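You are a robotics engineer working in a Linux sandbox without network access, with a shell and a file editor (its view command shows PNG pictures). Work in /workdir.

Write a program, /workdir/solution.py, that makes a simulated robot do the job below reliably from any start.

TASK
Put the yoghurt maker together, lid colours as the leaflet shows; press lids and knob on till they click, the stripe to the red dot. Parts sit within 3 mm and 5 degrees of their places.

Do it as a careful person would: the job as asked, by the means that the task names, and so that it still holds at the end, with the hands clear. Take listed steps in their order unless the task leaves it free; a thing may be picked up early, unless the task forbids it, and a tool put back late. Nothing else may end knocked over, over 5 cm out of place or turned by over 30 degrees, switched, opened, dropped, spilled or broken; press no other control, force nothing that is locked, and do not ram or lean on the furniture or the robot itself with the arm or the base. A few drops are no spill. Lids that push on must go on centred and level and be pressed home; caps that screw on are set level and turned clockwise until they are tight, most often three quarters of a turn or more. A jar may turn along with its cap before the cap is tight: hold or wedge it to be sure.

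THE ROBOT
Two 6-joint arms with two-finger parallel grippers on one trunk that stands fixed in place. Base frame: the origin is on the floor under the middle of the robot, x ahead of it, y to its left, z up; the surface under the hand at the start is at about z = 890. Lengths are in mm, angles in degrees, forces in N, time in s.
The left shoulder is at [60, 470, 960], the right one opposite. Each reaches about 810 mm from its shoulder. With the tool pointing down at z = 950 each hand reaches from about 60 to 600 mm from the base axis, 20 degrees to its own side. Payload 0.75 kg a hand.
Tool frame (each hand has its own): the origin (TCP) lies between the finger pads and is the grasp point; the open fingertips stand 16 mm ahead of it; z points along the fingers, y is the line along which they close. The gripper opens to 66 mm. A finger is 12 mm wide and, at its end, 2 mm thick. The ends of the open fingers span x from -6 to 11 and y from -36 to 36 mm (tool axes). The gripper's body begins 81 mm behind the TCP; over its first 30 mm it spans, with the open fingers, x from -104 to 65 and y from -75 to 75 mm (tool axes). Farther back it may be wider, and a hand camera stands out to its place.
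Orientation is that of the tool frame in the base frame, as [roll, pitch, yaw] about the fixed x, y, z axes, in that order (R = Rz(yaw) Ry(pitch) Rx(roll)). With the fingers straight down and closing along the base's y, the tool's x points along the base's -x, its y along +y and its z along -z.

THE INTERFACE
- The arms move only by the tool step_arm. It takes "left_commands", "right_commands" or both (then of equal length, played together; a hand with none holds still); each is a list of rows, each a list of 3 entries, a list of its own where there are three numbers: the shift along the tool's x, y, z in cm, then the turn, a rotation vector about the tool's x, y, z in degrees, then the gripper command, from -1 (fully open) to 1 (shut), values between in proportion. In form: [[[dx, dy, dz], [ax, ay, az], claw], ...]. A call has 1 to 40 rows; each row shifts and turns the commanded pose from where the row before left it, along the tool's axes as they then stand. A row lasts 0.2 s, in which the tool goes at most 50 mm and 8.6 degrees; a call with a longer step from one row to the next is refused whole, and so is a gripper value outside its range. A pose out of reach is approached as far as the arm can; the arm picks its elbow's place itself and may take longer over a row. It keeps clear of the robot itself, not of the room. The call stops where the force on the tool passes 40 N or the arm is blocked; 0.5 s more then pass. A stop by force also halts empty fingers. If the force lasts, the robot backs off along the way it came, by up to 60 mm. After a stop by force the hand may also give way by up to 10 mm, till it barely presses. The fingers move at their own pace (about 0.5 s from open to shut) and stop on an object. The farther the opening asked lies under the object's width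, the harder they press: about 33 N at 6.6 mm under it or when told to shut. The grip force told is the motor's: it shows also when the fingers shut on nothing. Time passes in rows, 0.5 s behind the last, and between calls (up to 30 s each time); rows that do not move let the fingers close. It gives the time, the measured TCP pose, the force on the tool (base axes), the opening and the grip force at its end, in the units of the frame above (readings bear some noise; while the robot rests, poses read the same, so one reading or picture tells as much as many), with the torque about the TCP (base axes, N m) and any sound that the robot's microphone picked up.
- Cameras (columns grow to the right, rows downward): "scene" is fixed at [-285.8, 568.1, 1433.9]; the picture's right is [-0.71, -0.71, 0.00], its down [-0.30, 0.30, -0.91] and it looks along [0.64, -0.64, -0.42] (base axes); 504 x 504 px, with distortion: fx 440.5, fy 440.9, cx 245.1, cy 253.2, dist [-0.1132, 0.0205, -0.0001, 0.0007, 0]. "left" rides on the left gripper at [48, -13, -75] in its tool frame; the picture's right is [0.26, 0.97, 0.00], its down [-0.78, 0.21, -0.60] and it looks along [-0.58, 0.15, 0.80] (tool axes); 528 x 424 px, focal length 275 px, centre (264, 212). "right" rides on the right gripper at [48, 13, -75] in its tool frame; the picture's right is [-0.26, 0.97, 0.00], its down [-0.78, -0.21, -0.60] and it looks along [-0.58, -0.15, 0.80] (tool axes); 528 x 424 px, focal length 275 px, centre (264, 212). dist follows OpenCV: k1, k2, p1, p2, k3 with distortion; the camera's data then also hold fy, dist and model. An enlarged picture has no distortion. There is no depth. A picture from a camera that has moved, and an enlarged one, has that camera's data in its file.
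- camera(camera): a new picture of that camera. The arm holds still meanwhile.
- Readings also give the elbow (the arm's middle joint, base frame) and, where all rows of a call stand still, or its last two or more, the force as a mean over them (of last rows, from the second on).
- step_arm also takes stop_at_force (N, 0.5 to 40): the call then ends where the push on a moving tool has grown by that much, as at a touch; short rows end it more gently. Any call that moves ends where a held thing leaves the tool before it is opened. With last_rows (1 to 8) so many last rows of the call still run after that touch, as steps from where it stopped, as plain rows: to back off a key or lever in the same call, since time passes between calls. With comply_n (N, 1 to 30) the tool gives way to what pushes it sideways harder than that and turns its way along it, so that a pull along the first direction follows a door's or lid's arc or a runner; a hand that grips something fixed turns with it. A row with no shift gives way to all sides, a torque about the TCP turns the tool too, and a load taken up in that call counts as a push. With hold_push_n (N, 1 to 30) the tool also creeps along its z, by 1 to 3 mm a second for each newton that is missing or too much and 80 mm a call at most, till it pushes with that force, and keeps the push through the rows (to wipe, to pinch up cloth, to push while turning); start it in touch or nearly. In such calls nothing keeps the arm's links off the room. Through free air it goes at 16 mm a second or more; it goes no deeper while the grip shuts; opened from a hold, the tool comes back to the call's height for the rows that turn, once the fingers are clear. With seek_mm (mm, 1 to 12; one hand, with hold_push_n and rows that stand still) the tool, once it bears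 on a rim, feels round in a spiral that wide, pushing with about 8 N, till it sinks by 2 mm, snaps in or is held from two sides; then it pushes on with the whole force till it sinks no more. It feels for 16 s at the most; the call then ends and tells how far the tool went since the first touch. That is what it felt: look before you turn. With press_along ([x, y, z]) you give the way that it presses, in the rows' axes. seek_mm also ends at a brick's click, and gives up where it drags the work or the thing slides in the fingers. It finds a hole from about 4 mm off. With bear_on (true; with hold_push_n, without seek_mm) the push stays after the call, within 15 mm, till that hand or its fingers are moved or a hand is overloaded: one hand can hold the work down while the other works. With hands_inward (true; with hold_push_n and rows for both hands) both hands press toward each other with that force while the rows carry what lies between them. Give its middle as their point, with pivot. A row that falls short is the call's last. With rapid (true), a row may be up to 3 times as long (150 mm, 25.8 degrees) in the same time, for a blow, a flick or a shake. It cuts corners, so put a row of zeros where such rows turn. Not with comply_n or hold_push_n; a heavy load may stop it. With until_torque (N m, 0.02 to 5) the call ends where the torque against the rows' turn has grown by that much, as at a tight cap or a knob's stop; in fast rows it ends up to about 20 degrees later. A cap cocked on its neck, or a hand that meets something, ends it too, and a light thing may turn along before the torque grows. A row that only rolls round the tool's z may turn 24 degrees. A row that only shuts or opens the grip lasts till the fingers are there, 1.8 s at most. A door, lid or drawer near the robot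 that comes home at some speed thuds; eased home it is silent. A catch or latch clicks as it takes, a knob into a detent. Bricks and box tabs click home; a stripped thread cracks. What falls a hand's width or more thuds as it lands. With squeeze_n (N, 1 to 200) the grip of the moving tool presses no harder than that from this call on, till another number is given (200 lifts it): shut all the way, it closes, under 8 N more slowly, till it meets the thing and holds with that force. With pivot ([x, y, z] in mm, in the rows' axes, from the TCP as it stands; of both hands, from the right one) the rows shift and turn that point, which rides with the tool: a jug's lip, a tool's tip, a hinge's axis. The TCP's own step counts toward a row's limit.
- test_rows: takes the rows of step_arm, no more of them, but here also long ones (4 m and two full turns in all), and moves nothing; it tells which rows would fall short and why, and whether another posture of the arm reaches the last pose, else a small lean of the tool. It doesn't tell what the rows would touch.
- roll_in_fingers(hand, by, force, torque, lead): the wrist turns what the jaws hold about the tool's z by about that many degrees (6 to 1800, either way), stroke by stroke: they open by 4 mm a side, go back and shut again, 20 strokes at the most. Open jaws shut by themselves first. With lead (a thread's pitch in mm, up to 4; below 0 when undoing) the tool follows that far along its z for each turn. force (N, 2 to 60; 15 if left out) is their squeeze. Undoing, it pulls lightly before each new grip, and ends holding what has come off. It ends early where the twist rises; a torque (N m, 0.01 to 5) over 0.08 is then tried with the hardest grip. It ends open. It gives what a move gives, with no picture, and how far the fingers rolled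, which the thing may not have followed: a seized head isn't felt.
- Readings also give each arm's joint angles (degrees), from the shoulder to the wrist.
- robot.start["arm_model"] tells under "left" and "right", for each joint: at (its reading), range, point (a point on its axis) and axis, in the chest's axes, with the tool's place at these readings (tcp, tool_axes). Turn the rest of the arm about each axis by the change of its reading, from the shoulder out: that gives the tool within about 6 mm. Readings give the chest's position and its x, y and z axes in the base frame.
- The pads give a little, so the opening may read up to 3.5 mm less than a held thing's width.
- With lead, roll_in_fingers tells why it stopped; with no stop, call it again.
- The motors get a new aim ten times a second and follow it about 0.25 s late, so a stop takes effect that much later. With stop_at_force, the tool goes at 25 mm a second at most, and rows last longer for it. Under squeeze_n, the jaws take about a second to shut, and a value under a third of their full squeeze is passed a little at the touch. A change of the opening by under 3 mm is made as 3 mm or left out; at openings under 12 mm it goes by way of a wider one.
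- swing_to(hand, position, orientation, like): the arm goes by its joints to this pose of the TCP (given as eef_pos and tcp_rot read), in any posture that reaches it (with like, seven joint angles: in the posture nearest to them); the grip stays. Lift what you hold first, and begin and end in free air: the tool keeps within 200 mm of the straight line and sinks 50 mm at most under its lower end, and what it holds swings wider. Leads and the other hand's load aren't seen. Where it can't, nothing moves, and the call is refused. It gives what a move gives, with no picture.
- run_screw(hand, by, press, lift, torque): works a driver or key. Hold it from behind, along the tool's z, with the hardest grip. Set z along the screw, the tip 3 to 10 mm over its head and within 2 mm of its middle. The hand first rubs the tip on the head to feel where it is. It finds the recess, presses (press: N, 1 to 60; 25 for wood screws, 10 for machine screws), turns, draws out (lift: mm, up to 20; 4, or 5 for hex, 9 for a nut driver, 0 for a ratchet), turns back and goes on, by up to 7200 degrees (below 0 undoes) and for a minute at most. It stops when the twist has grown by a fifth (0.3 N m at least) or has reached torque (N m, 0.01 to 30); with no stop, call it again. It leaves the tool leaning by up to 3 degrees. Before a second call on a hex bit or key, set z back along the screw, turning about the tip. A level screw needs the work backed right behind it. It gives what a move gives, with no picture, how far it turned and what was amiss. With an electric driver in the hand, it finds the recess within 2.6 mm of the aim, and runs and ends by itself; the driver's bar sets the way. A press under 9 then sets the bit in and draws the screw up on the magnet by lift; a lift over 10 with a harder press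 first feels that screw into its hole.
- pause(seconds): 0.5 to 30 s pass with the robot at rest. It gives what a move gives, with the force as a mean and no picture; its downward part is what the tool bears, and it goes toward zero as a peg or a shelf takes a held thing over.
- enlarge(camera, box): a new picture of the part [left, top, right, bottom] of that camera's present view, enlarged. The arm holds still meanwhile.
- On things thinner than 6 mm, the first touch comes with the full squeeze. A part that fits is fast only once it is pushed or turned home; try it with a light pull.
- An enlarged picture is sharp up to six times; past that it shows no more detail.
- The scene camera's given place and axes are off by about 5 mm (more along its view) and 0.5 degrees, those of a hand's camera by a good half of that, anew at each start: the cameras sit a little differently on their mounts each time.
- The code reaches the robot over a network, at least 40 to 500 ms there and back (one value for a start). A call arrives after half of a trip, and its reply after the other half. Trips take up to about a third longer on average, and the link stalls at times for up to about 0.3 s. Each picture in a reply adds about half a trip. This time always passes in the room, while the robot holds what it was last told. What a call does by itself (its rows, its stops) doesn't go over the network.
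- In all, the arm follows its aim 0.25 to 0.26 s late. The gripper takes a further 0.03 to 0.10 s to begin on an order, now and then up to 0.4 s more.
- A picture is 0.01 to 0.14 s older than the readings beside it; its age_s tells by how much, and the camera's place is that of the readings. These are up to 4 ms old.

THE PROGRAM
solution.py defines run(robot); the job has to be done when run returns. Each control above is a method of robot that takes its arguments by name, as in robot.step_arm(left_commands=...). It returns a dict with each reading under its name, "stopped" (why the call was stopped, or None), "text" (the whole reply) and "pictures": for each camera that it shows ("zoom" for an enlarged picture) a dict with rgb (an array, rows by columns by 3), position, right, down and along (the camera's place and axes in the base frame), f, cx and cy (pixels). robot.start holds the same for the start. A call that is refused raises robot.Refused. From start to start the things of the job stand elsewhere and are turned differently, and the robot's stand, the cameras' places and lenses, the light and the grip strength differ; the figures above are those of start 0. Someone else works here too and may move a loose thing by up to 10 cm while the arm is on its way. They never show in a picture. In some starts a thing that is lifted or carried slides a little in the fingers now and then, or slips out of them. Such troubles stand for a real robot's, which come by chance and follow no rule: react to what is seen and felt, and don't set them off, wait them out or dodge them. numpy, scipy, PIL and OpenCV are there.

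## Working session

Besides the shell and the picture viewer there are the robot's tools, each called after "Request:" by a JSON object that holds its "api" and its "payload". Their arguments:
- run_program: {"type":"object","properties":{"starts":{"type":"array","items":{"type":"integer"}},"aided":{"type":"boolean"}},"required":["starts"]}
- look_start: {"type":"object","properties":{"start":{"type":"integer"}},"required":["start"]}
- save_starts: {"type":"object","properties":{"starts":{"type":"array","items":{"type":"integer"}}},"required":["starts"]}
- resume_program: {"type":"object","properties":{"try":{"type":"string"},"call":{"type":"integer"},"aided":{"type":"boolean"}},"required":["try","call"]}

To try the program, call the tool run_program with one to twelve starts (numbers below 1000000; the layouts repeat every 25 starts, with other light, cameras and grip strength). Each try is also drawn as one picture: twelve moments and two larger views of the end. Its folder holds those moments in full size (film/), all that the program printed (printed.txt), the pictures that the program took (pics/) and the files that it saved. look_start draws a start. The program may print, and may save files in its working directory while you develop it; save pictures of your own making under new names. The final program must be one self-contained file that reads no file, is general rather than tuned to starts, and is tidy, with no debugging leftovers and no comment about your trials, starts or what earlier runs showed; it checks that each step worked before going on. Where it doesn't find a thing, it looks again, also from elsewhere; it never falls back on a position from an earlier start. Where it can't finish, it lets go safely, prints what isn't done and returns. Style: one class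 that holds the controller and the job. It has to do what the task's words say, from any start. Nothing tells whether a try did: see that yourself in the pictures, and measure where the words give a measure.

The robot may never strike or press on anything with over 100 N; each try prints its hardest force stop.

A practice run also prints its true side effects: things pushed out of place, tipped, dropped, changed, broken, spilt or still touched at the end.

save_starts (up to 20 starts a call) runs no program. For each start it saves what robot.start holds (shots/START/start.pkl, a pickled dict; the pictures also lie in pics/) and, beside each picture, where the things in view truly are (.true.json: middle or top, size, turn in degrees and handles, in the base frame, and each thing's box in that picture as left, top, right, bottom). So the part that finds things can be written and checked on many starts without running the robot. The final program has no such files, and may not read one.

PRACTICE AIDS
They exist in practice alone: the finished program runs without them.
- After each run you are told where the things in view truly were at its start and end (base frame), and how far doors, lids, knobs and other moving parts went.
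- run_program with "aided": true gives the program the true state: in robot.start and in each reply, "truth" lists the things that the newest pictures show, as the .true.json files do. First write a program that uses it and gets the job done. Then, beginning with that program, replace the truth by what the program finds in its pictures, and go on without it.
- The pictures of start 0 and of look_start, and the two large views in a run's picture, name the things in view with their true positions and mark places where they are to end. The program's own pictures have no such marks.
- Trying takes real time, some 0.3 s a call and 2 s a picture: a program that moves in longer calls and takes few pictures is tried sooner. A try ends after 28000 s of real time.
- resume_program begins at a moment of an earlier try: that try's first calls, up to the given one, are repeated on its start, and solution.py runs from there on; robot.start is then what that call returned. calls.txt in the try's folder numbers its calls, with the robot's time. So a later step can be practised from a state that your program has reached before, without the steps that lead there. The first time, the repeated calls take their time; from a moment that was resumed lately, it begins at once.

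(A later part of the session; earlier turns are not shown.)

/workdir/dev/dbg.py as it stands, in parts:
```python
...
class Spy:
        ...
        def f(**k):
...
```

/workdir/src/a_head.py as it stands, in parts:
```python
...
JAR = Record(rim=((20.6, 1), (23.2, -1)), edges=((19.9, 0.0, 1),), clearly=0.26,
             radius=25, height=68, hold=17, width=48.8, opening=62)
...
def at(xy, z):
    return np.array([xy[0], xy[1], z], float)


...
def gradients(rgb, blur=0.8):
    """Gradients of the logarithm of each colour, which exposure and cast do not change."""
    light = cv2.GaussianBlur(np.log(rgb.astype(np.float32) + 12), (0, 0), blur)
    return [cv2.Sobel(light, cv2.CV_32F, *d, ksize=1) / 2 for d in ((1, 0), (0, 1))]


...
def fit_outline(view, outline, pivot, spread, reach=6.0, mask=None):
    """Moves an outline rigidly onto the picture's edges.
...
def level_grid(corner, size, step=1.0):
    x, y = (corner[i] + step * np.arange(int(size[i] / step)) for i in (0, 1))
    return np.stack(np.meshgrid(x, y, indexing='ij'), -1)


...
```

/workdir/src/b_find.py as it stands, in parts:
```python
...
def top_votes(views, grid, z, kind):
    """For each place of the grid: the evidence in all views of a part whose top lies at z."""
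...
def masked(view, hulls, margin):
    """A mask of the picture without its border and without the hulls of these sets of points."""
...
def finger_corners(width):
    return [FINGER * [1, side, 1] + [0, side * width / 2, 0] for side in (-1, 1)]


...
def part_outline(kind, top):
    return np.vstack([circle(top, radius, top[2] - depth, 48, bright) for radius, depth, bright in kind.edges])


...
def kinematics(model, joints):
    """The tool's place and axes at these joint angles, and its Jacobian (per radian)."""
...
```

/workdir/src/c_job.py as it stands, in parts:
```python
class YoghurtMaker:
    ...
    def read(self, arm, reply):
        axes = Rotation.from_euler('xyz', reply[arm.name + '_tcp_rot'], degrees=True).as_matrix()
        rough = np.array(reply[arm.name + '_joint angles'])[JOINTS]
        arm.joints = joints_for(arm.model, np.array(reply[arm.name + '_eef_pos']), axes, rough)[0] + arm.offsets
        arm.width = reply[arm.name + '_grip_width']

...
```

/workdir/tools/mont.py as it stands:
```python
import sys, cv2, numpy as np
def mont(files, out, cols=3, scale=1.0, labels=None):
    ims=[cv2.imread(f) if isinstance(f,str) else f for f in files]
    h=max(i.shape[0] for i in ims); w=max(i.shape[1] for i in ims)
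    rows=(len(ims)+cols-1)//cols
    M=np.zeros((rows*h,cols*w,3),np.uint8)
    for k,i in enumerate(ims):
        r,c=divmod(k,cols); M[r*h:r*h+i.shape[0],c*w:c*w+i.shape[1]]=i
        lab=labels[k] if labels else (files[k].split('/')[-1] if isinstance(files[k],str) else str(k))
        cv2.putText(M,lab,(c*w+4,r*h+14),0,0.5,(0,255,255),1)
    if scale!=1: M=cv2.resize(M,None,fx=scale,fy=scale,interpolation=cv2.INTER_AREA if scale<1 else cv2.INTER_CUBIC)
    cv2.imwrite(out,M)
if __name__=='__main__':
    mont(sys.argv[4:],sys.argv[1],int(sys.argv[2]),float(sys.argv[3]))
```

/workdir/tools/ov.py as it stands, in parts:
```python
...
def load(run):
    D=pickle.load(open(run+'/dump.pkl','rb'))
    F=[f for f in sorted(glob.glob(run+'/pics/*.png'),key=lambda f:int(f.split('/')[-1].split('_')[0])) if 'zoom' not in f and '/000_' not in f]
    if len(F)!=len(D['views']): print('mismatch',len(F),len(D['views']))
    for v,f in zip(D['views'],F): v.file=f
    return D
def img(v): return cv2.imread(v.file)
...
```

```bash
cd /workdir && cut -d']' -f2- runs/025_start1/log.txt | cut -c1-170
```

```text
 roll j4 [496.8, -5.6, 1037.5] [ 44.   36.8  46.4  10.1  62.7 163.8] lead [-0.06 -1.09 -0.09  0.07 -0.05 -0.25] [-2.0, 0.4, 0.0] [0.22, -0.34, -0.13]
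 roll j4 [496.2, -6.2, 1034.7] [ 43.9  36.7  46.9  10.2  62.6 163.5] lead [ 0.04 -0.99 -0.59 -0.03  0.15  0.05] [11.7, 12.3, 7.4] [-0.3, 0.28, 0.04]
 roll j4 [496.1, -6.9, 1036.4] [ 43.9  36.8  46.4  10.   63.2 163.8] lead [ 0.04 -1.09 -0.09  0.17 -0.35 -0.25] [-2.6, -3.4, -0.4] [0.1, 0.05, -0.03]
 roll j4 [495.5, -6.1, 1036.0] [ 43.9  36.8  46.6  10.3  63.  163.4] lead [ 0.04 -1.09 -0.29 -0.13 -0.05  0.15] [4.1, 4.7, 4.0] [-0.12, 0.16, 0.0]
 roll j4 [495.1, -6.9, 1035.1] [ 43.9  36.8  46.6  10.2  63.3 163.7] lead [ 0.04 -1.09 -0.29 -0.03 -0.25 -0.15] [3.9, 4.1, 4.2] [-0.2, 0.25, 0.04]
 roll j4 [495.5, -7.2, 1035.0] [ 43.9  36.8  46.5  10.   63.3 163.6] lead [ 0.04 -1.09 -0.19  0.17 -0.15 -0.05] [-10.3, -8.6, -5.4] [0.28, -0.28, -0.11]
 roll j4 [495.1, -7.5, 1035.8] [ 43.9  36.8  46.3  10.1  63.6 164. ] lead [ 0.04 -1.09  0.01  0.07 -0.35 -0.45] [-14.7, -13.8, -8.2] [0.32, -0.13, -0.07]
 roll j4 [495.5, -7.9, 1035.7] [ 43.9  36.8  46.3   9.9  63.6 163.8] lead [ 0.04 -1.09  0.01  0.27 -0.25 -0.25] [-3.0, -2.7, -0.7] [0.05, -0.1, -0.1]
 roll j4 [494.6, -7.6, 1035.5] [ 43.9  36.8  46.3  10.2  63.8 163.7] lead [ 0.04 -1.09  0.01 -0.03 -0.35 -0.15] [6.4, 6.9, 5.8] [-0.35, 0.26, 0.04]
 roll j4 [495.1, -8.1, 1035.1] [ 43.9  36.8  46.3   9.9  63.8 164.1] lead [ 0.04 -1.09  0.01  0.27 -0.25 -0.55] [3.9, 4.0, 3.8] [-0.06, 0.13, -0.02]
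 roll j4 [494.9, -8.6, 1034.8] [ 43.9  36.8  46.4   9.8  64.  164.1] lead [ 0.04 -1.09 -0.09  0.37 -0.35 -0.55] [1.3, -0.1, 0.5] [0.01, 0.11, 0.01]
 roll j4 [494.0, -9.4, 1030.9] [ 43.9  36.8  46.9   9.8  63.9 164.1] lead [ 0.04 -1.09 -0.59  0.37 -0.15 -0.55] [-14.7, -15.4, -9.3] [0.36, -0.18, -0.1]
 roll j4 [493.2, -8.2, 1031.4] [ 43.9  36.8  47.   10.2  63.8 163.6] lead [ 0.04 -1.09 -0.69 -0.03  0.05 -0.05] [-2.2, -1.8, -2.2] [0.03, -0.1, -0.06]
 roll j0 [492.8, -8.1, 1031.4] [ 43.9  36.8  46.9  10.4  63.9 163.6] lead [ 0.14 -1.09 -0.59 -0.23 -0.05 -0.05] [-7.5, -6.5, -4.2] [0.01, -0.12, -0.08]
 roll j0 [493.4, -8.6, 1031.7] [ 44.   36.8  46.8  10.   64.  163.6] lead [ 0.14 -1.09 -0.49  0.17 -0.15 -0.05] [-14.9, -16.4, -8.8] [0.32, -0.12, -0.09]
 roll j0 [492.9, -7.8, 1032.2] [ 44.   36.8  46.7  10.1  64.  163.9] lead [ 0.24 -1.09 -0.39  0.07 -0.15 -0.35] [-8.1, -9.2, -3.3] [-0.06, -0.02, -0.02]
 roll j0 [491.5, -6.9, 1033.2] [ 44.2  36.8  46.5  10.   64.2 163.7] lead [ 0.14 -1.09 -0.19  0.17 -0.35 -0.15] [2.3, 2.4, 3.6] [-0.35, 0.2, 0.01]
 roll j0 [491.3, -6.0, 1033.4] [ 44.3  36.8  46.5  10.   64.1 163.9] lead [ 0.14 -1.09 -0.19  0.17 -0.25 -0.35] [0.5, -0.9, 1.4] [-0.17, 0.1, 0.01]
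 roll j0 [490.3, -4.8, 1033.4] [ 44.4  36.8  46.6  10.1  63.9 163.9] lead [ 0.14 -1.09 -0.29  0.07 -0.05 -0.35] [8.6, 8.5, 6.8] [-0.37, 0.26, 0.05]
 roll j0 [489.3, -3.7, 1033.3] [ 44.6  36.9  46.5   9.8  63.9 164.2] lead [ 0.04 -1.19 -0.19  0.37 -0.05 -0.65] [-10.9, -10.9, -6.9] [0.34, -0.19, -0.13]
 roll j0 [488.6, -3.2, 1032.0] [ 44.7  36.8  46.9   9.9  63.6 163.9] lead [ 0.04 -1.09 -0.59  0.27  0.25 -0.35] [11.9, 11.6, 8.5] [-0.39, 0.29, 0.06]
 roll j0 [487.9, -2.7, 1031.7] [ 44.7  36.8  46.9   9.9  63.7 163.9] lead [ 0.14 -1.09 -0.59  0.27  0.15 -0.35] [5.1, 4.6, 3.6] [-0.25, 0.1, 0.0]
 roll j0 [486.5, -1.9, 1032.0] [ 44.9  36.8  46.9   9.9  63.9 163.8] lead [ 0.04 -1.09 -0.59  0.27 -0.05 -0.25] [2.9, 3.0, 3.0] [-0.16, 0.02, -0.03]
 roll j0 [485.8, -1.4, 1032.0] [ 44.9  36.8  46.8  10.3  63.9 163.6] lead [ 0.14 -1.09 -0.49 -0.13 -0.05 -0.05] [-1.6, -1.5, -0.1] [-0.21, 0.06, -0.01]
 roll j0 [484.2, -0.6, 1031.7] [ 45.1  36.8  46.8   9.9  64.1 163.9] lead [ 0.04 -1.09 -0.49  0.27 -0.25 -0.35] [-8.6, -8.1, -4.1] [0.07, -0.1, -0.09]
 roll j0 [483.6, 0.1, 1031.8] [ 45.1  36.8  46.7  10.   64.2 164.1] lead [ 0.14 -1.09 -0.39  0.17 -0.35 -0.55] [-14.8, -14.9, -9.3] [0.19, -0.03, -0.09]
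 roll j3 [483.1, 0.9, 1031.4] [ 45.2  36.8  47.   10.3  63.8 163.7] lead [ 0.04 -1.09 -0.69 -0.03  0.05 -0.15] [7.9, 7.6, 6.0] [-0.34, 0.18, 0.06]
 roll j3 [483.0, 1.0, 1031.3] [ 45.2  36.8  47.   10.3  63.8 164. ] lead [ 0.04 -1.09 -0.69  0.07  0.05 -0.45] [5.5, 4.4, 3.7] [-0.1, 0.24, 0.0]
 roll j3 [482.4, 1.4, 1031.3] [ 45.2  36.8  46.9  10.4  64.  163.7] lead [ 0.04 -1.09 -0.59  0.07 -0.15 -0.15] [-10.0, -9.8, -5.9] [0.06, -0.14, -0.08]
 roll j3 [481.8, 2.1, 1031.7] [ 45.2  36.8  46.9  10.8  64.  163.5] lead [ 0.04 -1.09 -0.59 -0.23 -0.15  0.05] [-5.3, -4.7, -3.7] [0.07, -0.17, -0.07]
 roll j3 [482.6, 1.3, 1031.7] [ 45.2  36.8  46.8  10.4  64.  163.9] lead [ 0.04 -1.09 -0.49  0.27 -0.15 -0.35] [-8.8, -9.2, -4.8] [0.08, 0.08, -0.01]
 roll j3 [481.9, 2.4, 1032.6] [ 45.2  36.8  46.7  10.8  64.  163.6] lead [ 0.04 -1.09 -0.39 -0.03 -0.15 -0.05] [-11.8, -11.0, -7.4] [0.18, -0.26, -0.14]
 roll j3 [481.9, 2.5, 1032.7] [ 45.2  36.8  46.7  10.8  64.  163.9] lead [ 0.04 -1.09 -0.39  0.07 -0.15 -0.35] [-0.8, -1.8, -0.6] [-0.18, 0.25, 0.0]
 roll j3 [481.3, 2.4, 1032.3] [ 45.2  36.9  46.7  10.9  64.2 163.8] lead [ 0.04 -1.19 -0.39  0.07 -0.35 -0.25] [-15.5, -14.7, -8.8] [0.35, -0.21, -0.05]
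 roll j3 [481.1, 3.0, 1032.7] [ 45.2  36.8  46.8  11.1  63.9 163.8] lead [ 0.04 -1.09 -0.49 -0.03 -0.05 -0.25] [7.0, 7.7, 5.1] [-0.38, 0.26, 0.03]
 roll j3 [481.4, 3.1, 1033.0] [ 45.2  36.8  46.8  11.   63.8 164. ] lead [ 0.04 -1.09 -0.49  0.17  0.05 -0.45] [11.8, 10.1, 7.6] [-0.32, 0.35, 0.06]
 roll j3 [481.2, 4.0, 1032.9] [ 45.2  36.8  46.8  11.2  63.8 163.7] lead [ 0.04 -1.09 -0.49  0.07  0.05 -0.15] [5.5, 5.8, 3.6] [-0.22, 0.11, -0.02]
 roll j3 [480.5, 3.8, 1032.1] [ 45.2  36.8  47.   11.4  63.7 163.6] lead [ 0.04 -1.09 -0.69 -0.03  0.15 -0.05] [12.0, 13.1, 8.5] [-0.35, 0.27, 0.04]
 roll j3 [480.1, 3.5, 1031.6] [ 45.2  36.8  46.9  11.4  63.9 163.9] lead [ 0.04 -1.09 -0.59  0.07 -0.05 -0.35] [-14.4, -15.6, -9.4] [0.2, -0.3, -0.14]
 plain j4 [480.0, 3.7, 1032.0] [ 45.2  36.8  46.9  11.4  63.9 163.8] lead [ 0.04 -1.09 -0.59  0.07  0.05 -0.25] [-11.3, -11.5, -7.1] [0.16, -0.22, -0.09]
 plain j4 [479.9, 3.6, 1031.9] [ 45.2  36.8  47.   11.4  63.9 163.8] lead [ 0.04 -1.09 -0.69  0.07  0.15 -0.25] [7.2, 7.9, 4.2] [-0.21, 0.06, -0.01]
 plain j4 [479.9, 3.6, 1031.8] [ 45.2  36.8  47.   11.5  63.9 163.8] lead [ 0.04 -1.09 -0.69 -0.03  0.25 -0.25] [5.7, 7.1, 3.4] [-0.2, 0.11, 0.02]
 plain j4 [479.8, 3.6, 1031.6] [ 45.2  36.8  47.1  11.5  63.9 163.8] lead [ 0.04 -1.09 -0.79 -0.03  0.35 -0.25] [10.4, 11.3, 6.5] [-0.29, 0.2, 0.01]
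 plain j4 [479.4, 2.7, 1030.9] [ 45.2  36.8  47.   11.3  64.2 163.5] lead [ 0.04 -1.09 -0.69  0.17  0.15  0.05] [-7.1, -6.4, -4.9] [0.28, -0.31, -0.12]
 plain j4 [479.1, 2.6, 1031.0] [ 45.2  36.8  46.9  11.4  64.4 163.5] lead [ 0.04 -1.09 -0.59  0.07  0.05  0.05] [-10.8, -9.6, -6.0] [0.22, -0.36, -0.07]
 plain j4 [479.1, 2.5, 1031.1] [ 45.2  36.8  47.   11.4  64.4 163.5] lead [ 0.04 -1.09 -0.69  0.07  0.15  0.05] [3.2, 3.0, 0.7] [-0.03, -0.11, -0.01]
 plain j4 [479.0, 2.5, 1031.0] [ 45.2  36.8  47.   11.4  64.4 163.5] lead [ 0.04 -1.09 -0.69  0.07  0.25  0.05] [2.7, 1.9, 0.6] [-0.03, -0.08, -0.02]
 plain j4 [478.9, 2.4, 1030.9] [ 45.2  36.8  47.   11.4  64.4 163.5] lead [ 0.04 -1.09 -0.69  0.07  0.35  0.05] [10.8, 10.3, 6.2] [-0.34, 0.16, 0.11]
 plain j4 [478.7, 2.5, 1030.7] [ 45.2  36.8  47.   11.5  64.5 163.5] lead [ 0.04 -1.09 -0.69 -0.03  0.35  0.05] [-3.9, -4.2, -2.0] [0.2, -0.39, -0.04]
 plain j4 [478.7, 2.5, 1030.8] [ 45.2  36.8  47.   11.5  64.5 163.5] lead [ 0.04 -1.09 -0.69 -0.03  0.45  0.05] [-3.8, -4.4, -2.3] [0.19, -0.28, -0.09]
 plain j4 [478.7, 2.5, 1030.9] [ 45.2  36.8  47.   11.5  64.5 163.5] lead [ 0.04 -1.09 -0.69 -0.03  0.55  0.05] [-3.5, -2.6, -2.9] [0.17, -0.28, -0.09]
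 plain j4 [477.9, 0.9, 1030.0] [ 45.2  36.8  46.9  11.2  65.1 163.6] lead [ 0.04 -1.09 -0.59  0.27  0.05 -0.05] [-7.8, -9.5, -5.5] [0.35, -0.23, -0.02]
 still [477.9, 1.0, 1030.2] [ 45.2  36.8  46.8  11.2  65.1 163.6] lead [ 0.04 -1.09 -0.49  0.27  0.05 -0.05] [-6.6, -8.6, -5.1] [0.29, -0.26, -0.05]
 still [477.8, 1.1, 1030.4] [ 45.2  36.8  46.8  11.2  65.1 163.6] lead [ 0.04 -1.09 -0.49  0.27  0.05 -0.05] [-6.7, -6.0, -4.3] [0.29, -0.18, 0.01]
 still [477.9, 1.5, 1030.5] [ 45.3  36.8  46.8  11.2  65.2 163.6] lead [-0.06 -1.09 -0.49  0.27 -0.05 -0.05] [-6.2, -6.2, -4.5] [0.27, -0.19, -0.03]
 still [477.8, 1.5, 1030.6] [ 45.3  36.8  46.7  11.2  65.2 163.6] lead [-0.06 -1.09 -0.39  0.27 -0.05 -0.05] [-5.8, -5.9, -3.3] [0.24, -0.13, -0.02]
 still [477.8, 1.6, 1030.7] [ 45.3  36.8  46.7  11.2  65.2 163.6] lead [-0.06 -1.09 -0.39  0.27 -0.05 -0.05] [-5.6, -5.4, -2.8] [0.27, -0.18, -0.03]
 still [477.7, 1.7, 1030.7] [ 45.3  36.8  46.7  11.2  65.2 163.6] lead [-0.06 -1.09 -0.39  0.27 -0.05 -0.05] [-4.1, -4.8, -3.8] [0.24, -0.14, -0.02]
 end cpu 0.16703268500000001 None
```

```bash
cd /workdir && cat > tools/t9.py <<'EOF'
import sys; sys.path.insert(0,'/workdir/tools')
from ov import *
import re
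np.set_printoptions(linewidth=250,suppress=True,precision=2)
# votes and scores of jars in approach views
for run in sys.argv[1:]:
    D=load(run); L=open(run+'/log.txt').read()
    rows={int(m[0]):np.array(m[2].split(),float) for m in re.findall(r'\[(\d+) \d+\]  measure yoghurt jar (True|False) \[([^\]]*)\]',L)}
    out=[];neg=[]
    for v in D['views']:
        if v.call in rows and rows[v.call][2]<970:
            v.rgb=img(v)[...,::-1].copy(); v.gradients=gradients(v.rgb)
            arm=D['arms'][0]; place,axes,_=kinematics(arm.model,v.readings+arm.offsets)
            v.clear=masked(v,[c@axes.T+place for c in finger_corners(v.width)],4)
            top=rows[v.call]; grid=level_grid(top[:2]-80,(160,160)); votes=top_votes([v],grid,962,JAR)
            d=np.linalg.norm(grid-top[:2],axis=2)
            i=np.unravel_index((votes*(d<5)).argmax(),d.shape); f=fit_outline(v,part_outline(JAR,at(grid[i],962)),at(grid[i],962),[3,3,.2,0,0,0],4)
            out.append((votes[i],f.score,np.linalg.norm(grid[i]-top[:2]))); neg.append((votes*(d>14)*(d<45)).max())
    out=np.array(out); print(run,'votes',np.sort(out[:,0])[:8],'\n  score',np.sort(out[:,1])[:8],'dist',np.sort(out[:,2])[-4:],'neg',np.sort(neg)[-5:])
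EOF
python3 tools/t9.py runs/020_start*
```

```text
runs/020_start0 votes [0.4  0.41 0.41 0.41 0.42 0.42 0.52 0.53] 
  score [0.18 0.2  0.24 0.25 0.25 0.26 0.53 0.54] dist [1.41 1.41 1.41 4.24] neg [0.19 0.19 0.21 0.21 0.26]
runs/020_start1 votes [0.57 0.58 0.58 0.58 0.59 0.59 0.6  0.6 ] 
  score [0.67 0.68 0.68 0.69 0.69 0.7  0.7  0.7 ] dist [0. 0. 0. 0.] neg [0.23 0.23 0.24 0.24 0.24]
runs/020_start2 votes [0.7  0.71 0.71 0.71 0.71 0.72 0.72 0.74] 
  score [0.59 0.59 0.61 0.62 0.63 0.63 0.64 0.65] dist [0. 1. 1. 1.] neg [0.21 0.21 0.21 0.21 0.23]
runs/020_start3 votes [0.58 0.61 0.61 0.63 0.63 0.63 0.64 0.64] 
  score [0.35 0.42 0.43 0.44 0.46 0.46 0.47 0.5 ] dist [0. 0. 0. 1.] neg [0.2  0.2  0.21 0.21 0.21]
```

```bash
cd /workdir && wc src/*.py dev/dbg.py && cat src/c_job.py
```

```text
  242  1505 10870 src/a_head.py
  234  1531 11846 src/b_find.py
  729  4356 38054 src/c_job.py
   90   350  5937 dev/dbg.py
 1295  7742 66707 total


class YoghurtMaker:
    """The controller of both arms and the job. A step that goes wrong raises RuntimeError."""

    def __init__(self, robot):
        self.robot = robot
        self.right, self.left = self.new_arm('right', 1), self.new_arm('left', -1)
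        self.contents = [WELL] * len(WELLS)     # the top part in each well
        self.spots = WELLS.copy()               # where in the base each jar stands
        self.plan = None                        # the colour of the lid for each well
        self.laid = None                        # the lid that lies loose on a jar
        self.covered = False                    # whether the base is seen through the cover
        self.clicked = False

    def new_arm(self, name, side):
        start = self.robot.start
        given, chest = start['arm_model'][name], np.array(start['chest position'])
        model = Record(joints=np.array(given['at'])[JOINTS], limits=np.array(given['range'])[JOINTS],
                       points=np.array(given['point'])[JOINTS] + chest, axes=unit(np.array(given['axis'])[JOINTS]),
                       place=given['tcp'] + chest, tool=nearest_rotation(np.array(given['tool_axes']).T))
        arm = Record(name=name, side=side, model=model, shoulder=model.points[1], offsets=np.zeros(6),
                     extra_lag=np.zeros((2, 6)), opening=OPEN, held=None, base=None, sightings=[], lenses=[],
                     parts={}, vacated=[], surveys=0)
        self.read(arm, start)
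        arm.aim = arm.joints.copy()
        arm.command = place, axes = kinematics(model, arm.aim)[:2]
        picture = start['pictures'][name]
        arm.mount = arm.lens = (np.array([48.3, 12.8 * side, -74.9]), axes.T @ self.axes_of(picture))
        arm.bias = place + axes @ arm.mount[0] - picture['position']
        return arm

    # Readings and motion. arm.joints are the true angles, arm.aim the commanded readings.

    def read(self, arm, reply):
        axes = Rotation.from_euler('xyz', reply[arm.name + '_tcp_rot'], degrees=True).as_matrix()
        rough = np.array(reply[arm.name + '_joint angles'])[JOINTS]
        arm.joints = joints_for(arm.model, np.array(reply[arm.name + '_eef_pos']), axes, rough)[0] + arm.offsets
        arm.width = reply[arm.name + '_grip_width']

    def where(self, arm, point=PAD, joints=None):
        """The place of a point of the tool."""
        place, axes, _ = kinematics(arm.model, arm.joints if joints is None else joints)
        return place + axes @ point

    def tool_axes(self, arm):
        return kinematics(arm.model, arm.joints)[1]

    def play(self, arm, aims, **options):
        """Sends the arm through these aims, one for each row."""
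        for first in range(0, len(aims), 40):
            rows = []
            for arm.aim in aims[first:first + 40]:
                # The robot takes two decimals; what is rounded off goes into the next row.
                (place, axes), goal = arm.command, kinematics(arm.model, arm.aim)
                shift, spin = (axes.T @ (goal[0] - place) / 10).round(2), turn_of(axes.T @ goal[1]).round(2)
                arm.command = place + axes @ shift * 10, axes @ turn(spin)
                rows.append([shift.tolist(), spin.tolist(), 1 - 2 * arm.opening / OPEN])
            reply = self.robot.step_arm(**{arm.name + '_commands': rows}, **options)
            self.read(arm, reply)
            self.clicked |= any(line.startswith('heard') and ('snap' in line or 'click' in line)
                                for line in reply['text'].splitlines())
            if reply['stopped'] or any('out of reach' in key for key in reply):
                self.anchor(arm)
                raise RuntimeError(f"the {arm.name} arm stopped: {reply['stopped'] or 'out of reach'}")

    def anchor(self, arm):
        """After a stop the robot goes on from where the arm stands."""
        arm.aim = arm.joints - arm.offsets
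        arm.command = kinematics(arm.model, arm.aim)[:2]

    def take_over(self, arm):
        """Makes the pose that the arm starts in its commanded pose."""
        start = self.robot.start
        self.read(arm, self.robot.swing_to(hand=arm.name, position=start[arm.name + '_eef_pos'],
                                           orientation=start[arm.name + '_tcp_rot'],
                                           like=start[arm.name + '_joint angles']))

    def lag(self, arm, joints, way):
        """How far the aim must lead each joint to move it that way against friction and weight."""
        stretch = max(apart(self.where(arm, PAD, joints), arm.shoulder) - 380, 0) / 270
        forward = np.array([0.17, 0.5, 0.55, 0.45, 0.25, 0.35]) + arm.extra_lag[1]
        backward = -np.array([0.17, 1.0 + 1.5 * stretch ** 1.5, 0.55, 0.45, 0.55, 0.35]) + arm.extra_lag[0]
        return np.where(way > 0, forward, np.where(way < 0, backward, (forward + backward) / 2))

    def give(self, arm, joints, force):
        """How far the aims must lead the joints for the tool to exert a force."""
        return kinematics(arm.model, joints)[2][:3].T @ force / 1000 / STIFFNESS

    def ramp(self, arm, start, end, speed):
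        """Aims that lead smoothly from one to another, at up to so many mm a row."""
        poses = [kinematics(arm.model, start + share * (end - start)) for share in np.linspace(0, 1, 7)]
        count = max(max(np.linalg.norm(a[0] - b[0]) / speed, np.linalg.norm(turn_of(a[1].T @ b[1])) / 7.5)
                    for a, b in zip(poses, poses[1:]))
        shares = (1 - np.cos(np.linspace(0, np.pi, int(count * 6 * np.pi / 2) + 2)[1:])) / 2
        return [start + share * (end - start) for share in shares]

    def glide(self, arm, goal, speed=40, free=True, force=np.zeros(3)):
        """Moves the joints straight to the goal. In free air it learns how much they lag."""
        way = goal - arm.joints
        way[np.abs(way) < 0.02] = 0
        start, end = (joints - arm.offsets + self.lag(arm, joints, way) + self.give(arm, joints, force)
                      for joints in (arm.joints, goal))
        self.play(arm, self.ramp(arm, arm.aim, start, 40) + self.ramp(arm, start, end, speed) + [end] * 2)
        if free:
            surprise = arm.aim + arm.offsets - arm.joints - self.lag(arm, arm.joints, way)
            share = np.where(np.abs(way) < 1.5, 0.6, 0.3) * (way != 0)
            arm.extra_lag[(way > 0).astype(int), range(6)] += share * np.clip(surprise, -1, 1)

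    def relax(self, arm):
        """Takes the strain out of the joints."""
        self.play(arm, self.ramp(arm, arm.aim, arm.joints - arm.offsets + self.lag(arm, arm.joints, np.zeros(6)), 15))

    def grip(self, arm, opening):
        arm.opening = opening
        self.play(arm, [arm.aim] * 4)

    def posture(self, arm, place, up, point=PAD, azimuth=None):
        """Joint angles that bring a point of the tool to a place, or None beyond easy reach."""
        radial = bearing(place - arm.shoulder)
        azimuth = radial + 12 * arm.side if azimuth is None else azimuth
        axes = attitude(azimuth, up)
        seed = [arm.side * radial, 10, 90, 0, 60, wrap(arm.side * (180 + radial - azimuth))]
        joints, miss = joints_for(arm.model, place - axes @ point, axes, seed)
        inside = (joints - arm.offsets > arm.model.limits[:, 0] + 2) & (joints - arm.offsets < arm.model.limits[:, 1] - 2)
        return joints if miss < 0.5 and joints[2] > 28 and inside.all() else None

    def least_tilt(self, needs, most):
        """The least tilt of the tool at which all these arms reach their places, or None."""
        for tilt in range(34, most + 1, 2):
            if all(self.posture(arm, place + 4 * heading(bearing(place - arm.shoulder)), tilted(tilt)) is not None
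                   for arm, place in needs):
                return tilt
        return None

    def swung(self, arm, joints, z, point=PAD):
        """The posture in which the shoulder alone has brought a point of the tool to the level z."""
        for _ in range(4):
            place = self.where(arm, point, joints)
            joints = joints + SHOULDER * np.degrees((place[2] - z) / apart(place, arm.shoulder))
        return joints

    def raised(self, arm, joints, z):
        """The posture straight above or below this one with the pads at the level z."""
        place, axes, _ = kinematics(arm.model, joints)
        result, miss = joints_for(arm.model, place + UP * (z - (place + axes @ PAD)[2]), axes, joints)
        fits = miss < 0.5 and result[2] > 24 and abs(result[5] - arm.offsets[5]) < 173
        return result if fits else self.swung(arm, joints, z)

    def carry_level(self, arm):
        kind = arm.held and arm.held.kind
        return CLEAR + max(kind.height - kind.hold if kind else 0, 14)

    def rise(self, arm, z=None):
        z = self.carry_level(arm) if z is None else z
        if self.where(arm)[2] < z - 6:
            self.glide(arm, self.raised(arm, arm.joints, z), 30)

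    def travel(self, arm, goal):
        """Goes to a posture, over everything on the table."""
        if goal is None:
            raise RuntimeError(f'the place is beyond the reach of the {arm.name} arm')
        level, place = self.carry_level(arm), self.where(arm, PAD, goal)
        if apart(place, self.where(arm)) > 20 or abs(goal[5] - arm.joints[5]) > 20:
            self.rise(arm)
            if place[2] < level - 6:
                self.glide(arm, self.raised(arm, goal, level))
        self.glide(arm, goal, 40 if place[2] > level - 6 else 25)

    def hover(self, arm, place, up, height, point=PAD, azimuth=None, tolerance=0.6):
        """Stands so high over a place that the shoulder alone will bring the point down on it."""
        goal = self.posture(arm, place, up, point, azimuth)
        if goal is None or np.abs(self.swung(arm, arm.joints, place[2], point) - goal).max() > 3:
            self.travel(arm, None if goal is None else self.swung(arm, goal, place[2] + height, point))
        for _ in range(6):
            # The wrist sticks and slips, so the large joints make up for its small errors.
            steady = np.abs(goal - arm.joints)[3:] < 0.9
            joints = np.r_[goal[:3], np.where(steady, arm.joints[3:], goal[3:])]
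            landing = self.where(arm, point, self.swung(arm, arm.joints, place[2], point))
            if steady.all() and apart(landing, place) < tolerance:
                break
            for _ in range(3):
                jacobian = kinematics(arm.model, joints)[2][:3, :3]
                joints[:3] += np.degrees(np.linalg.solve(jacobian, place - self.where(arm, point, joints)))
            joints = self.swung(arm, joints, place[2] + height, point)
            if abs(joints[1] - arm.joints[1]) < 0.25:
                joints[1] = arm.joints[1]
            self.glide(arm, joints, 8)

    def lower(self, arm, z, point=PAD, tries=2):
        """Brings a point of the tool down to the level z; tells by how much it stays above it."""
        for _ in range(tries):
            self.glide(arm, self.swung(arm, arm.joints, z, point), 6, free=False)
            if self.where(arm, point)[2] < z + 1:
                break
        return self.where(arm, point)[2] - z

    def lift(self, arm, by):
        self.glide(arm, self.swung(arm, arm.joints, self.where(arm)[2] + by), 15, free=False)

    def press(self, arm, forces):
        """Presses straight down with each force in turn till something clicks."""
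        rest = arm.aim
        with suppress(RuntimeError):
            for force in forces:
                aim = rest + self.give(arm, arm.joints, -force * UP)
                self.play(arm, self.ramp(arm, arm.aim, aim, 8) + [aim] * 2)
                if self.clicked:
                    break
        self.play(arm, self.ramp(arm, arm.aim, rest, 20))

    def outpost(self, arm, azimuth, radius, z, tilt):
        """The posture at a bearing, counted toward the robot's middle, and a distance from the shoulder."""
        return self.posture(arm, at(arm.shoulder + radius * heading(arm.side * azimuth), z), tilted(tilt))

    def park(self, arm):
        self.travel(arm, self.outpost(arm, 8, 330, CLEAR + 80, 30))

    # Seeing.

    @staticmethod
    def axes_of(picture):
        return nearest_rotation(np.array([picture['right'], picture['down'], picture['along']]).T)

    def look(self, arm):
        picture = self.robot.camera(camera=arm.name)['pictures'][arm.name]
        axes = self.axes_of(picture) @ arm.mount[1].T
        place = picture['position'] + arm.bias - axes @ arm.mount[0]
        readings = joints_for(arm.model, place, axes, arm.joints - arm.offsets)[0]
        arm.joints = readings + arm.offsets
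        view = Record(rgb=picture['rgb'], f=picture['f'], centre=np.array([picture['cx'], picture['cy']]) - 0.5,
                      gradients=gradients(picture['rgb']), readings=readings)
        return self.posed(arm, view)

    def posed(self, arm, view):
        """Gives a view its camera's true pose and masks what the hand and its load hide."""
        place, axes, _ = kinematics(arm.model, view.readings + arm.offsets)
        view.place, view.axes = place + axes @ arm.lens[0], axes @ arm.lens[1]
        hulls = [corners @ axes.T + place for corners in finger_corners(arm.width)]
        view.clear = view.beside_fingers = masked(view, hulls, 4)
        if arm.held:
            kind, top = arm.held.kind, place + axes @ arm.held.top
            depth = 15 if kind is COVER else kind.height
            body = np.vstack([circle(top, kind.radius, z, 16) for z in (top[2], top[2] - depth)])
            view.clear = masked(view, hulls + [body[:, :3]], 4)
        return view

    def find_lens(self, arm, view):
        """Finds from the open fingers' outline where the camera truly sits on the hand."""
        place, axes = arm.mount
        own = Record(**{**vars(view), 'place': place, 'axes': axes, 'clear': masked(view, [], 0)})
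        fit = fit_outline(own, finger_outline(arm.width), place, [3, 3, 3, 0.3, 0.3, 0.3], reach=10)
        if fit.score > 0.6:
            arm.lenses.append(np.r_[place - fit.turn.T @ fit.shift, turn_of(fit.turn.T)])
            lens = np.median(arm.lenses, 0)
            arm.lens = lens[:3], turn(lens[3:]) @ axes

    def fit_base(self, view, base, spread, least=0.45):
        """Fits the base to a view. Gives its place, yaw and axes, or None where it isn't there."""
        outline = base_outline(base, self.contents, view.place)
        fit = fit_outline(view, outline, base.centre, spread)
        if fit.score < least or fit.seen * len(outline) < 25:
            return None
        axes = fit.turn @ turn([0, 0, base.yaw])
        return Record(centre=base.centre + fit.shift, yaw=bearing(axes[:, 0]), axes=axes)

    def confirm_base(self, arm, view):
        """The base as this view shows it, or None unless it stands where it was noted."""
< truncated lines 275-414 >
..., reach, view.beside_fingers) for reach in (3, 6, 12)),
                  key=lambda fit: fit.score)
        if abs(arm.width - held.kind.width) > 4 or fit.score < 0.3:
            raise RuntimeError('the part is not seen in the fingers')
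        held.top = held.top + axes.T @ fit.shift
        self.posed(arm, view)
        return apart(fit.shift, (0, 0))

    # Picking and placing.

    def noted(self, arm, name):
        """The loose parts of that name on the arm's side; it looks again where it knows of none."""
        if not arm.parts.get(name):
            self.survey(arm)
        if not arm.parts.get(name):
            raise RuntimeError(f'no {name} part is in sight')
        return arm.parts[name]

    def approach(self, arm, part, up, azimuth=None):
        """Finds a part from above and brings the open fingers round it."""
        kind = part.kind
        for height, within in ((55, 45), (kind.hold + 14, 12)):
            place = part.top - kind.hold * UP
            goal = self.posture(arm, place, up, PAD, azimuth)
            self.travel(arm, None if goal is None else self.swung(arm, goal, place[2] + max(height, kind.hold + 14)))
            if not self.measure(self.look(arm), part, within):
                arm.parts = {}
                raise RuntimeError('the part is not where it was seen')
        place = part.top - kind.hold * UP
        if kind.opening != arm.opening:
            self.grip(arm, kind.opening)
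        self.hover(arm, place, up, kind.hold + 14, PAD, azimuth, 0.5 if kind is KNOB else 1.0)
        if self.lower(arm, place[2]) > 4:
            raise RuntimeError('the fingers met something on their way down')
        self.grip(arm, 0)
        if abs(arm.width - kind.width) > 3:
            raise RuntimeError(f'the fingers shut to {arm.width} mm')

    def pick(self, arm, part, up, azimuth=None):
        self.approach(arm, part, up, azimuth)
        place, axes, _ = kinematics(arm.model, arm.joints)
        top = axes.T @ (part.top - place) * [1, 0, 1]
        arm.held = Record(kind=part.kind, part=part, top=top, up=axes[2])
        for parts in arm.parts.values():
            parts[:] = [other for other in parts if other is not part]
        if part.top[2] < TRAY + part.kind.height + 12:
            part.home = part.top
            arm.vacated.append(part.top)
        self.lift(arm, 20)
        self.rise(arm)

    def foot(self, arm):
        """The middle of the held part's underside, in the tool frame."""
        return arm.held.top - arm.held.kind.height * arm.held.up

    def carry_over(self, arm, spot, z, azimuth=None, tolerance=0.6):
        """Holds the load just over a spot of the base, ready to be lowered; gives that place."""
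        place = on_base(arm.base, spot, z)
        radial = bearing(place - arm.shoulder)
        for back, aside in ((10, -30), (0, 30)) if arm.held.kind is KNOB else ((55, 0), (75, 25), (35, -30)):
            station = at(place - back * heading(radial) + aside * heading(radial + 90), self.carry_level(arm) + 5)
            self.travel(arm, self.posture(arm, station, arm.held.up, PAD, azimuth))
            view = self.look(arm)
            self.measure_load(arm, view)
            seen = self.confirm_base(arm, view)
            if seen:
                break
        else:
            self.find_base(arm)
            self.study_base(arm, ((0, -20, 60, 35),))
            raise RuntimeError('the base had moved')
        place = on_base(seen, spot, z + seen.centre[2] - WELL_TOP)
        for _ in range(3):
            self.hover(arm, place, arm.held.up, 12, self.foot(arm), azimuth, tolerance)
            if self.measure_load(arm, self.look(arm)) < 1.5 * tolerance:
                break
        return place

    def release(self, arm):
        """Lets the load go and gives its record."""
        held, arm.held = arm.held, None
        held.part.top = self.where(arm, held.top)
        self.grip(arm, held.kind.opening)
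        self.lift(arm, 25)
        return held.part

    def set_aside(self, arm):
        """Puts the load down where a part stood before, so that it can be taken afresh."""
        held = arm.held
        self.rise(arm)
        place = at(held.part.home if held.part.home is not None else arm.vacated[0], TRAY + 6)
        azimuth = bearing(place - arm.shoulder) + wrap(bearing(self.tool_axes(arm)[:, 0] * [1, 1, 0])
                                                       - bearing(self.where(arm) - arm.shoulder))
        self.hover(arm, place, held.up, 12, self.foot(arm), azimuth, 2.0)
        self.lower(arm, TRAY, self.foot(arm), 1)
        part = self.release(arm)
        part.top, part.well = at(part.top, TRAY + held.kind.height), None
        arm.parts.setdefault(part.name, []).insert(0, part)

    def inspect(self, arm, part, within):
        """Looks from above for a part in the base; gives its place in the base's axes."""
        self.rise(arm, part.top[2] + 40)
        view = self.look(arm)
        seen = self.confirm_base(arm, view)
        if not seen or not self.measure(view, part, within):
            return None
        return (turn([0, 0, -seen.yaw]) @ (part.top - seen.centre))[:2]

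    # The steps of the job.

    def fetch_base(self):
        """Slides the base forward, where need be, till the arms reach all of it."""
        arm = self.right
        x, y, _ = arm.base.centre
        goal_y = np.clip(-60, y - 25, y + 25)
        goal_x = min(a.shoulder[0] + np.sqrt(reach ** 2 - (goal_y - a.shoulder[1]) ** 2)
                     for a, reach in ((self.right, 590), (self.left, 690)))
        goal = at((min(x, goal_x), goal_y), WELL_TOP)
        if apart(arm.base.centre, self.right.shoulder) < 598 and apart(arm.base.centre, self.left.shoulder) < 700:
            return
        ring = Record(kind=WELL, top=arm.base.centre)
        tilt = self.least_tilt([(arm, ring.top)], 46)
        if tilt is None:
            raise RuntimeError('the base is out of reach')
        azimuth = max(bearing(place - arm.shoulder) for place in (ring.top, goal, at((x, goal_y), 0))) + 12
        self.approach(arm, ring, tilted(tilt), azimuth)
        z = self.where(arm)[2]
        for stop in (at((x - min(20, x - goal[0]), goal_y), z), at(goal, z)):
            pull = 12 * unit(at(stop - self.where(arm), 0))
            self.glide(arm, self.posture(arm, stop, tilted(tilt), PAD, azimuth), 10, free=False, force=pull)
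            self.relax(arm)
        arm.base = Record(centre=at(self.where(arm), WELL_TOP), yaw=arm.base.yaw)
        self.grip(arm, OPEN)
        self.lift(arm, 25)
        self.study_base(arm, ((0, -20, 20, 35), (-4, 10, 40, 46)))

    def seat_jar(self, well):
        arm = self.right
        if not arm.held:
            jar = min(self.noted(arm, 'jar'), key=lambda part: apart(part.top, arm.shoulder))
            over_well = on_base(arm.base, WELLS[well], JAR_TOP + 15)
            tilt = self.least_tilt([(arm, jar.top - JAR.hold * UP), (arm, over_well)], 60)
            if tilt is None:
                raise RuntimeError('the jar or its well is out of reach')
            self.pick(arm, jar, tilted(tilt))
        self.carry_over(arm, WELLS[well], FLOOR + 7)
        if self.lower(arm, FLOOR - 4, self.foot(arm)) > 7:
            self.lift(arm, 20)
            self.set_aside(arm)
            raise RuntimeError('the jar did not go into its well')
        jar = self.release(arm)
        self.contents[well] = JAR
        spot = self.inspect(arm, jar, 15)
        if spot is None or apart(spot, WELLS[well]) > 3 or jar.top[2] > JAR_TOP + 5:
            self.contents[well] = WELL
            self.pick(arm, jar, self.tool_axes(arm)[2])
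            self.set_aside(arm)
            raise RuntimeError('the jar did not sit in its well')
        self.spots[well] = spot

    def lay_lid(self, arm, well):
        """Lets the held lid down on a jar and leaves it to the right arm."""
        self.carry_over(arm, self.spots[well], JAR_TOP)
        self.lower(arm, JAR_TOP - 1, self.foot(arm))
        lid = self.release(arm)
        lid.well, lid.pressed = well, False
        lid.home = lid.home if arm is self.right else None
        self.laid = lid

    def lid_tilt(self, arm, *places):
        return tilted(self.least_tilt([(arm, place) for place in places], 44) or 44)

    def hand_over(self, well):
        """The left arm lays a lid on its jar, or on a nearer open one for the right arm to take."""
        left, colour = self.left, self.plan[well]
        self.park(self.right)
        tops = [on_base(left.base, xy, JAR_TOP + 20) for xy in WELLS]
        if self.least_tilt([(left, tops[well])], 40) is None:
            well = min((i for i, kind in enumerate(self.contents) if kind is JAR),
                       key=lambda i: apart(tops[i], left.shoulder))
        if not left.held:
            lid = self.noted(left, colour)[0]
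            self.pick(left, lid, self.lid_tilt(left, lid.top, tops[well]))
        self.lay_lid(left, well)
        self.park(left)

    def check_lid(self):
        """Looks at the lid that lies loose on a jar; one that lies askew is set aside."""
        arm, lid = self.right, self.laid
        lid.top = on_base(arm.base, self.spots[lid.well], LID_TOP)
        up = self.lid_tilt(arm, lid.top + 20 * UP)
        self.travel(arm, self.swung(arm, self.posture(arm, lid.top, up), LID_TOP + 40))
        spot = self.inspect(arm, lid, 25)
        if spot is None:
            self.find_base(arm)
            raise RuntimeError('the lid is not seen on its jar')
        if lid.pressed or apart(spot, self.spots[lid.well]) > 3 or lid.top[2] > LID_TOP + 3:
            self.pick(arm, lid, up)
            self.laid = None
            self.set_aside(arm)
            raise RuntimeError('the lid lay askew')

    def fit_lid(self, well):
        right, left, colour = self.right, self.left, self.plan[well]
        over_jar = on_base(right.base, WELLS[well], JAR_TOP + 20)
        if not self.laid and not right.held and not right.parts.get(colour) and (left.held or left.parts.get(colour)):
            self.hand_over(well)
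        if self.laid and self.laid.well != well:
            self.check_lid()
            self.pick(right, self.laid, self.lid_tilt(right, self.laid.top, over_jar))
            self.laid = None
        if not self.laid:
            if not right.held:
                lid = self.noted(right, colour)[0]
                self.pick(right, lid, self.lid_tilt(right, lid.top, over_jar))
            self.lay_lid(right, well)
        if not self.clicked:
            self.check_lid()
            self.grip(right, 0)
            self.hover(right, self.laid.top, self.lid_tilt(right, over_jar), 12, TIP, tolerance=1.0)
            self.lower(right, LID_TOP - 2, TIP, 1)
            self.laid.pressed = True
            self.press(right, (20, 26))
            self.lift(right, 30)
            self.grip(right, OPEN)
        if not self.clicked:
            raise RuntimeError('the lid did not click')
        self.contents[well], self.laid = LID, None

    def fit_knob(self):
        arm, down = self.right, tilted(0)
        if not arm.held:
            knob = self.noted(arm, 'knob')[0]
            self.travel(arm, self.posture(arm, knob.top + 50 * UP, tilted(34)))
            if not self.measure(self.look(arm), knob, 45):
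                arm.parts['knob'].pop(0)
                raise RuntimeError('the knob is not where it was seen')
            # The camera's side of the hand goes over the end of the bar that has no stripe.
            radial = bearing(knob.top - arm.shoulder)
            roll = wrap(knob.yaw - radial)
            self.pick(arm, knob, down, radial + 180 + np.clip(roll, -168, 168))
        entry = self.carry_over(arm, SHAFT, PANEL + 8, arm.base.yaw + 180, 0.4)
        self.lower(arm, entry[2] - 3, self.foot(arm), 1)
        self.press(arm, (18, 26))
        if not self.clicked:
            self.lift(arm, 30)
            self.set_aside(arm)
            raise RuntimeError('the knob did not click')
        knob = self.release(arm)
        self.inspect(arm, knob, 15)

    def fit_cover(self):
        arm = self.left
        if not arm.held:
            cover = self.noted(arm, 'cover')[0]
            over_base = at(arm.base.centre, CLEAR + COVER.height - COVER.hold)
            self.pick(arm, cover, tilted(self.least_tilt([(arm, cover.top), (arm, over_base)], 62) or 62))
        self.covered = True
        self.carry_over(arm, WELLS[0], FLOOR + 8)
        if self.lower(arm, FLOOR - 1, self.foot(arm)) > 7:
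            raise RuntimeError('the cover did not go down')
        cover = self.release(arm)
        spot = self.inspect(arm, cover, 20)
        if spot is None or apart(spot, WELLS[0]) > 3.5:
            arm.parts['cover'] = [cover]
            raise RuntimeError('the cover does not sit on the base')

    def recover(self):
        """After a setback: opens hands that hold nothing and lifts them clear."""
        for arm in (self.right, self.left):
            if arm.held and abs(arm.width - arm.held.kind.width) > 4:
                arm.held, arm.parts = None, {}
            if not arm.held and arm.opening != OPEN:
                self.relax(arm)
                self.grip(arm, OPEN)
            self.rise(arm)

    def attempt(self, what, step, *arguments):
        self.clicked = False
        for _ in range(5):
            try:
                return step(*arguments)
            except RuntimeError as setback:
                print(f'{what}: {setback}')
                self.recover()
        raise RuntimeError(what)

    def prepare_right(self):
        self.park(self.right)
        self.find_base(self.right)
        self.study_base(self.right, ((0, -20, 20, 35), (5, -60, 30, 24), (-5, 10, 40, 48)))

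    def prepare_left(self):
        self.park(self.right)
        self.park(self.left)
        self.find_base(self.left)
        self.study_base(self.left, ((0, -40, 30, 44), (5, -110, 30, 32), (-4, -20, 60, 58)))
        self.survey(self.left)
        self.park(self.left)

    def assemble(self):
        right, left = self.right, self.left
        self.take_over(right)
        self.take_over(left)
        self.attempt('finding the base', self.prepare_right)
        self.attempt('drawing the base near', self.fetch_base)
        self.attempt('finding the base', self.prepare_left)
        self.attempt('reading the leaflet', self.read_leaflet)
        far_first = sorted(range(1, 7), key=lambda i: -apart(on_base(right.base, WELLS[i], 0), right.shoulder))
        for well in [0] + far_first:
            self.attempt(f'jar {well}', self.seat_jar, well)
        far_first = sorted(range(1, 7), key=lambda i: -apart(on_base(left.base, WELLS[i], 0), left.shoulder))
        for well in [0] + far_first:
            self.attempt(f'the {self.plan[well]} lid', self.fit_lid, well)
        self.attempt('the knob', self.fit_knob)
        self.park(right)
        self.attempt('the cover', self.fit_cover)
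        self.park(left)


def run(robot):
    YoghurtMaker(robot).assemble()
```

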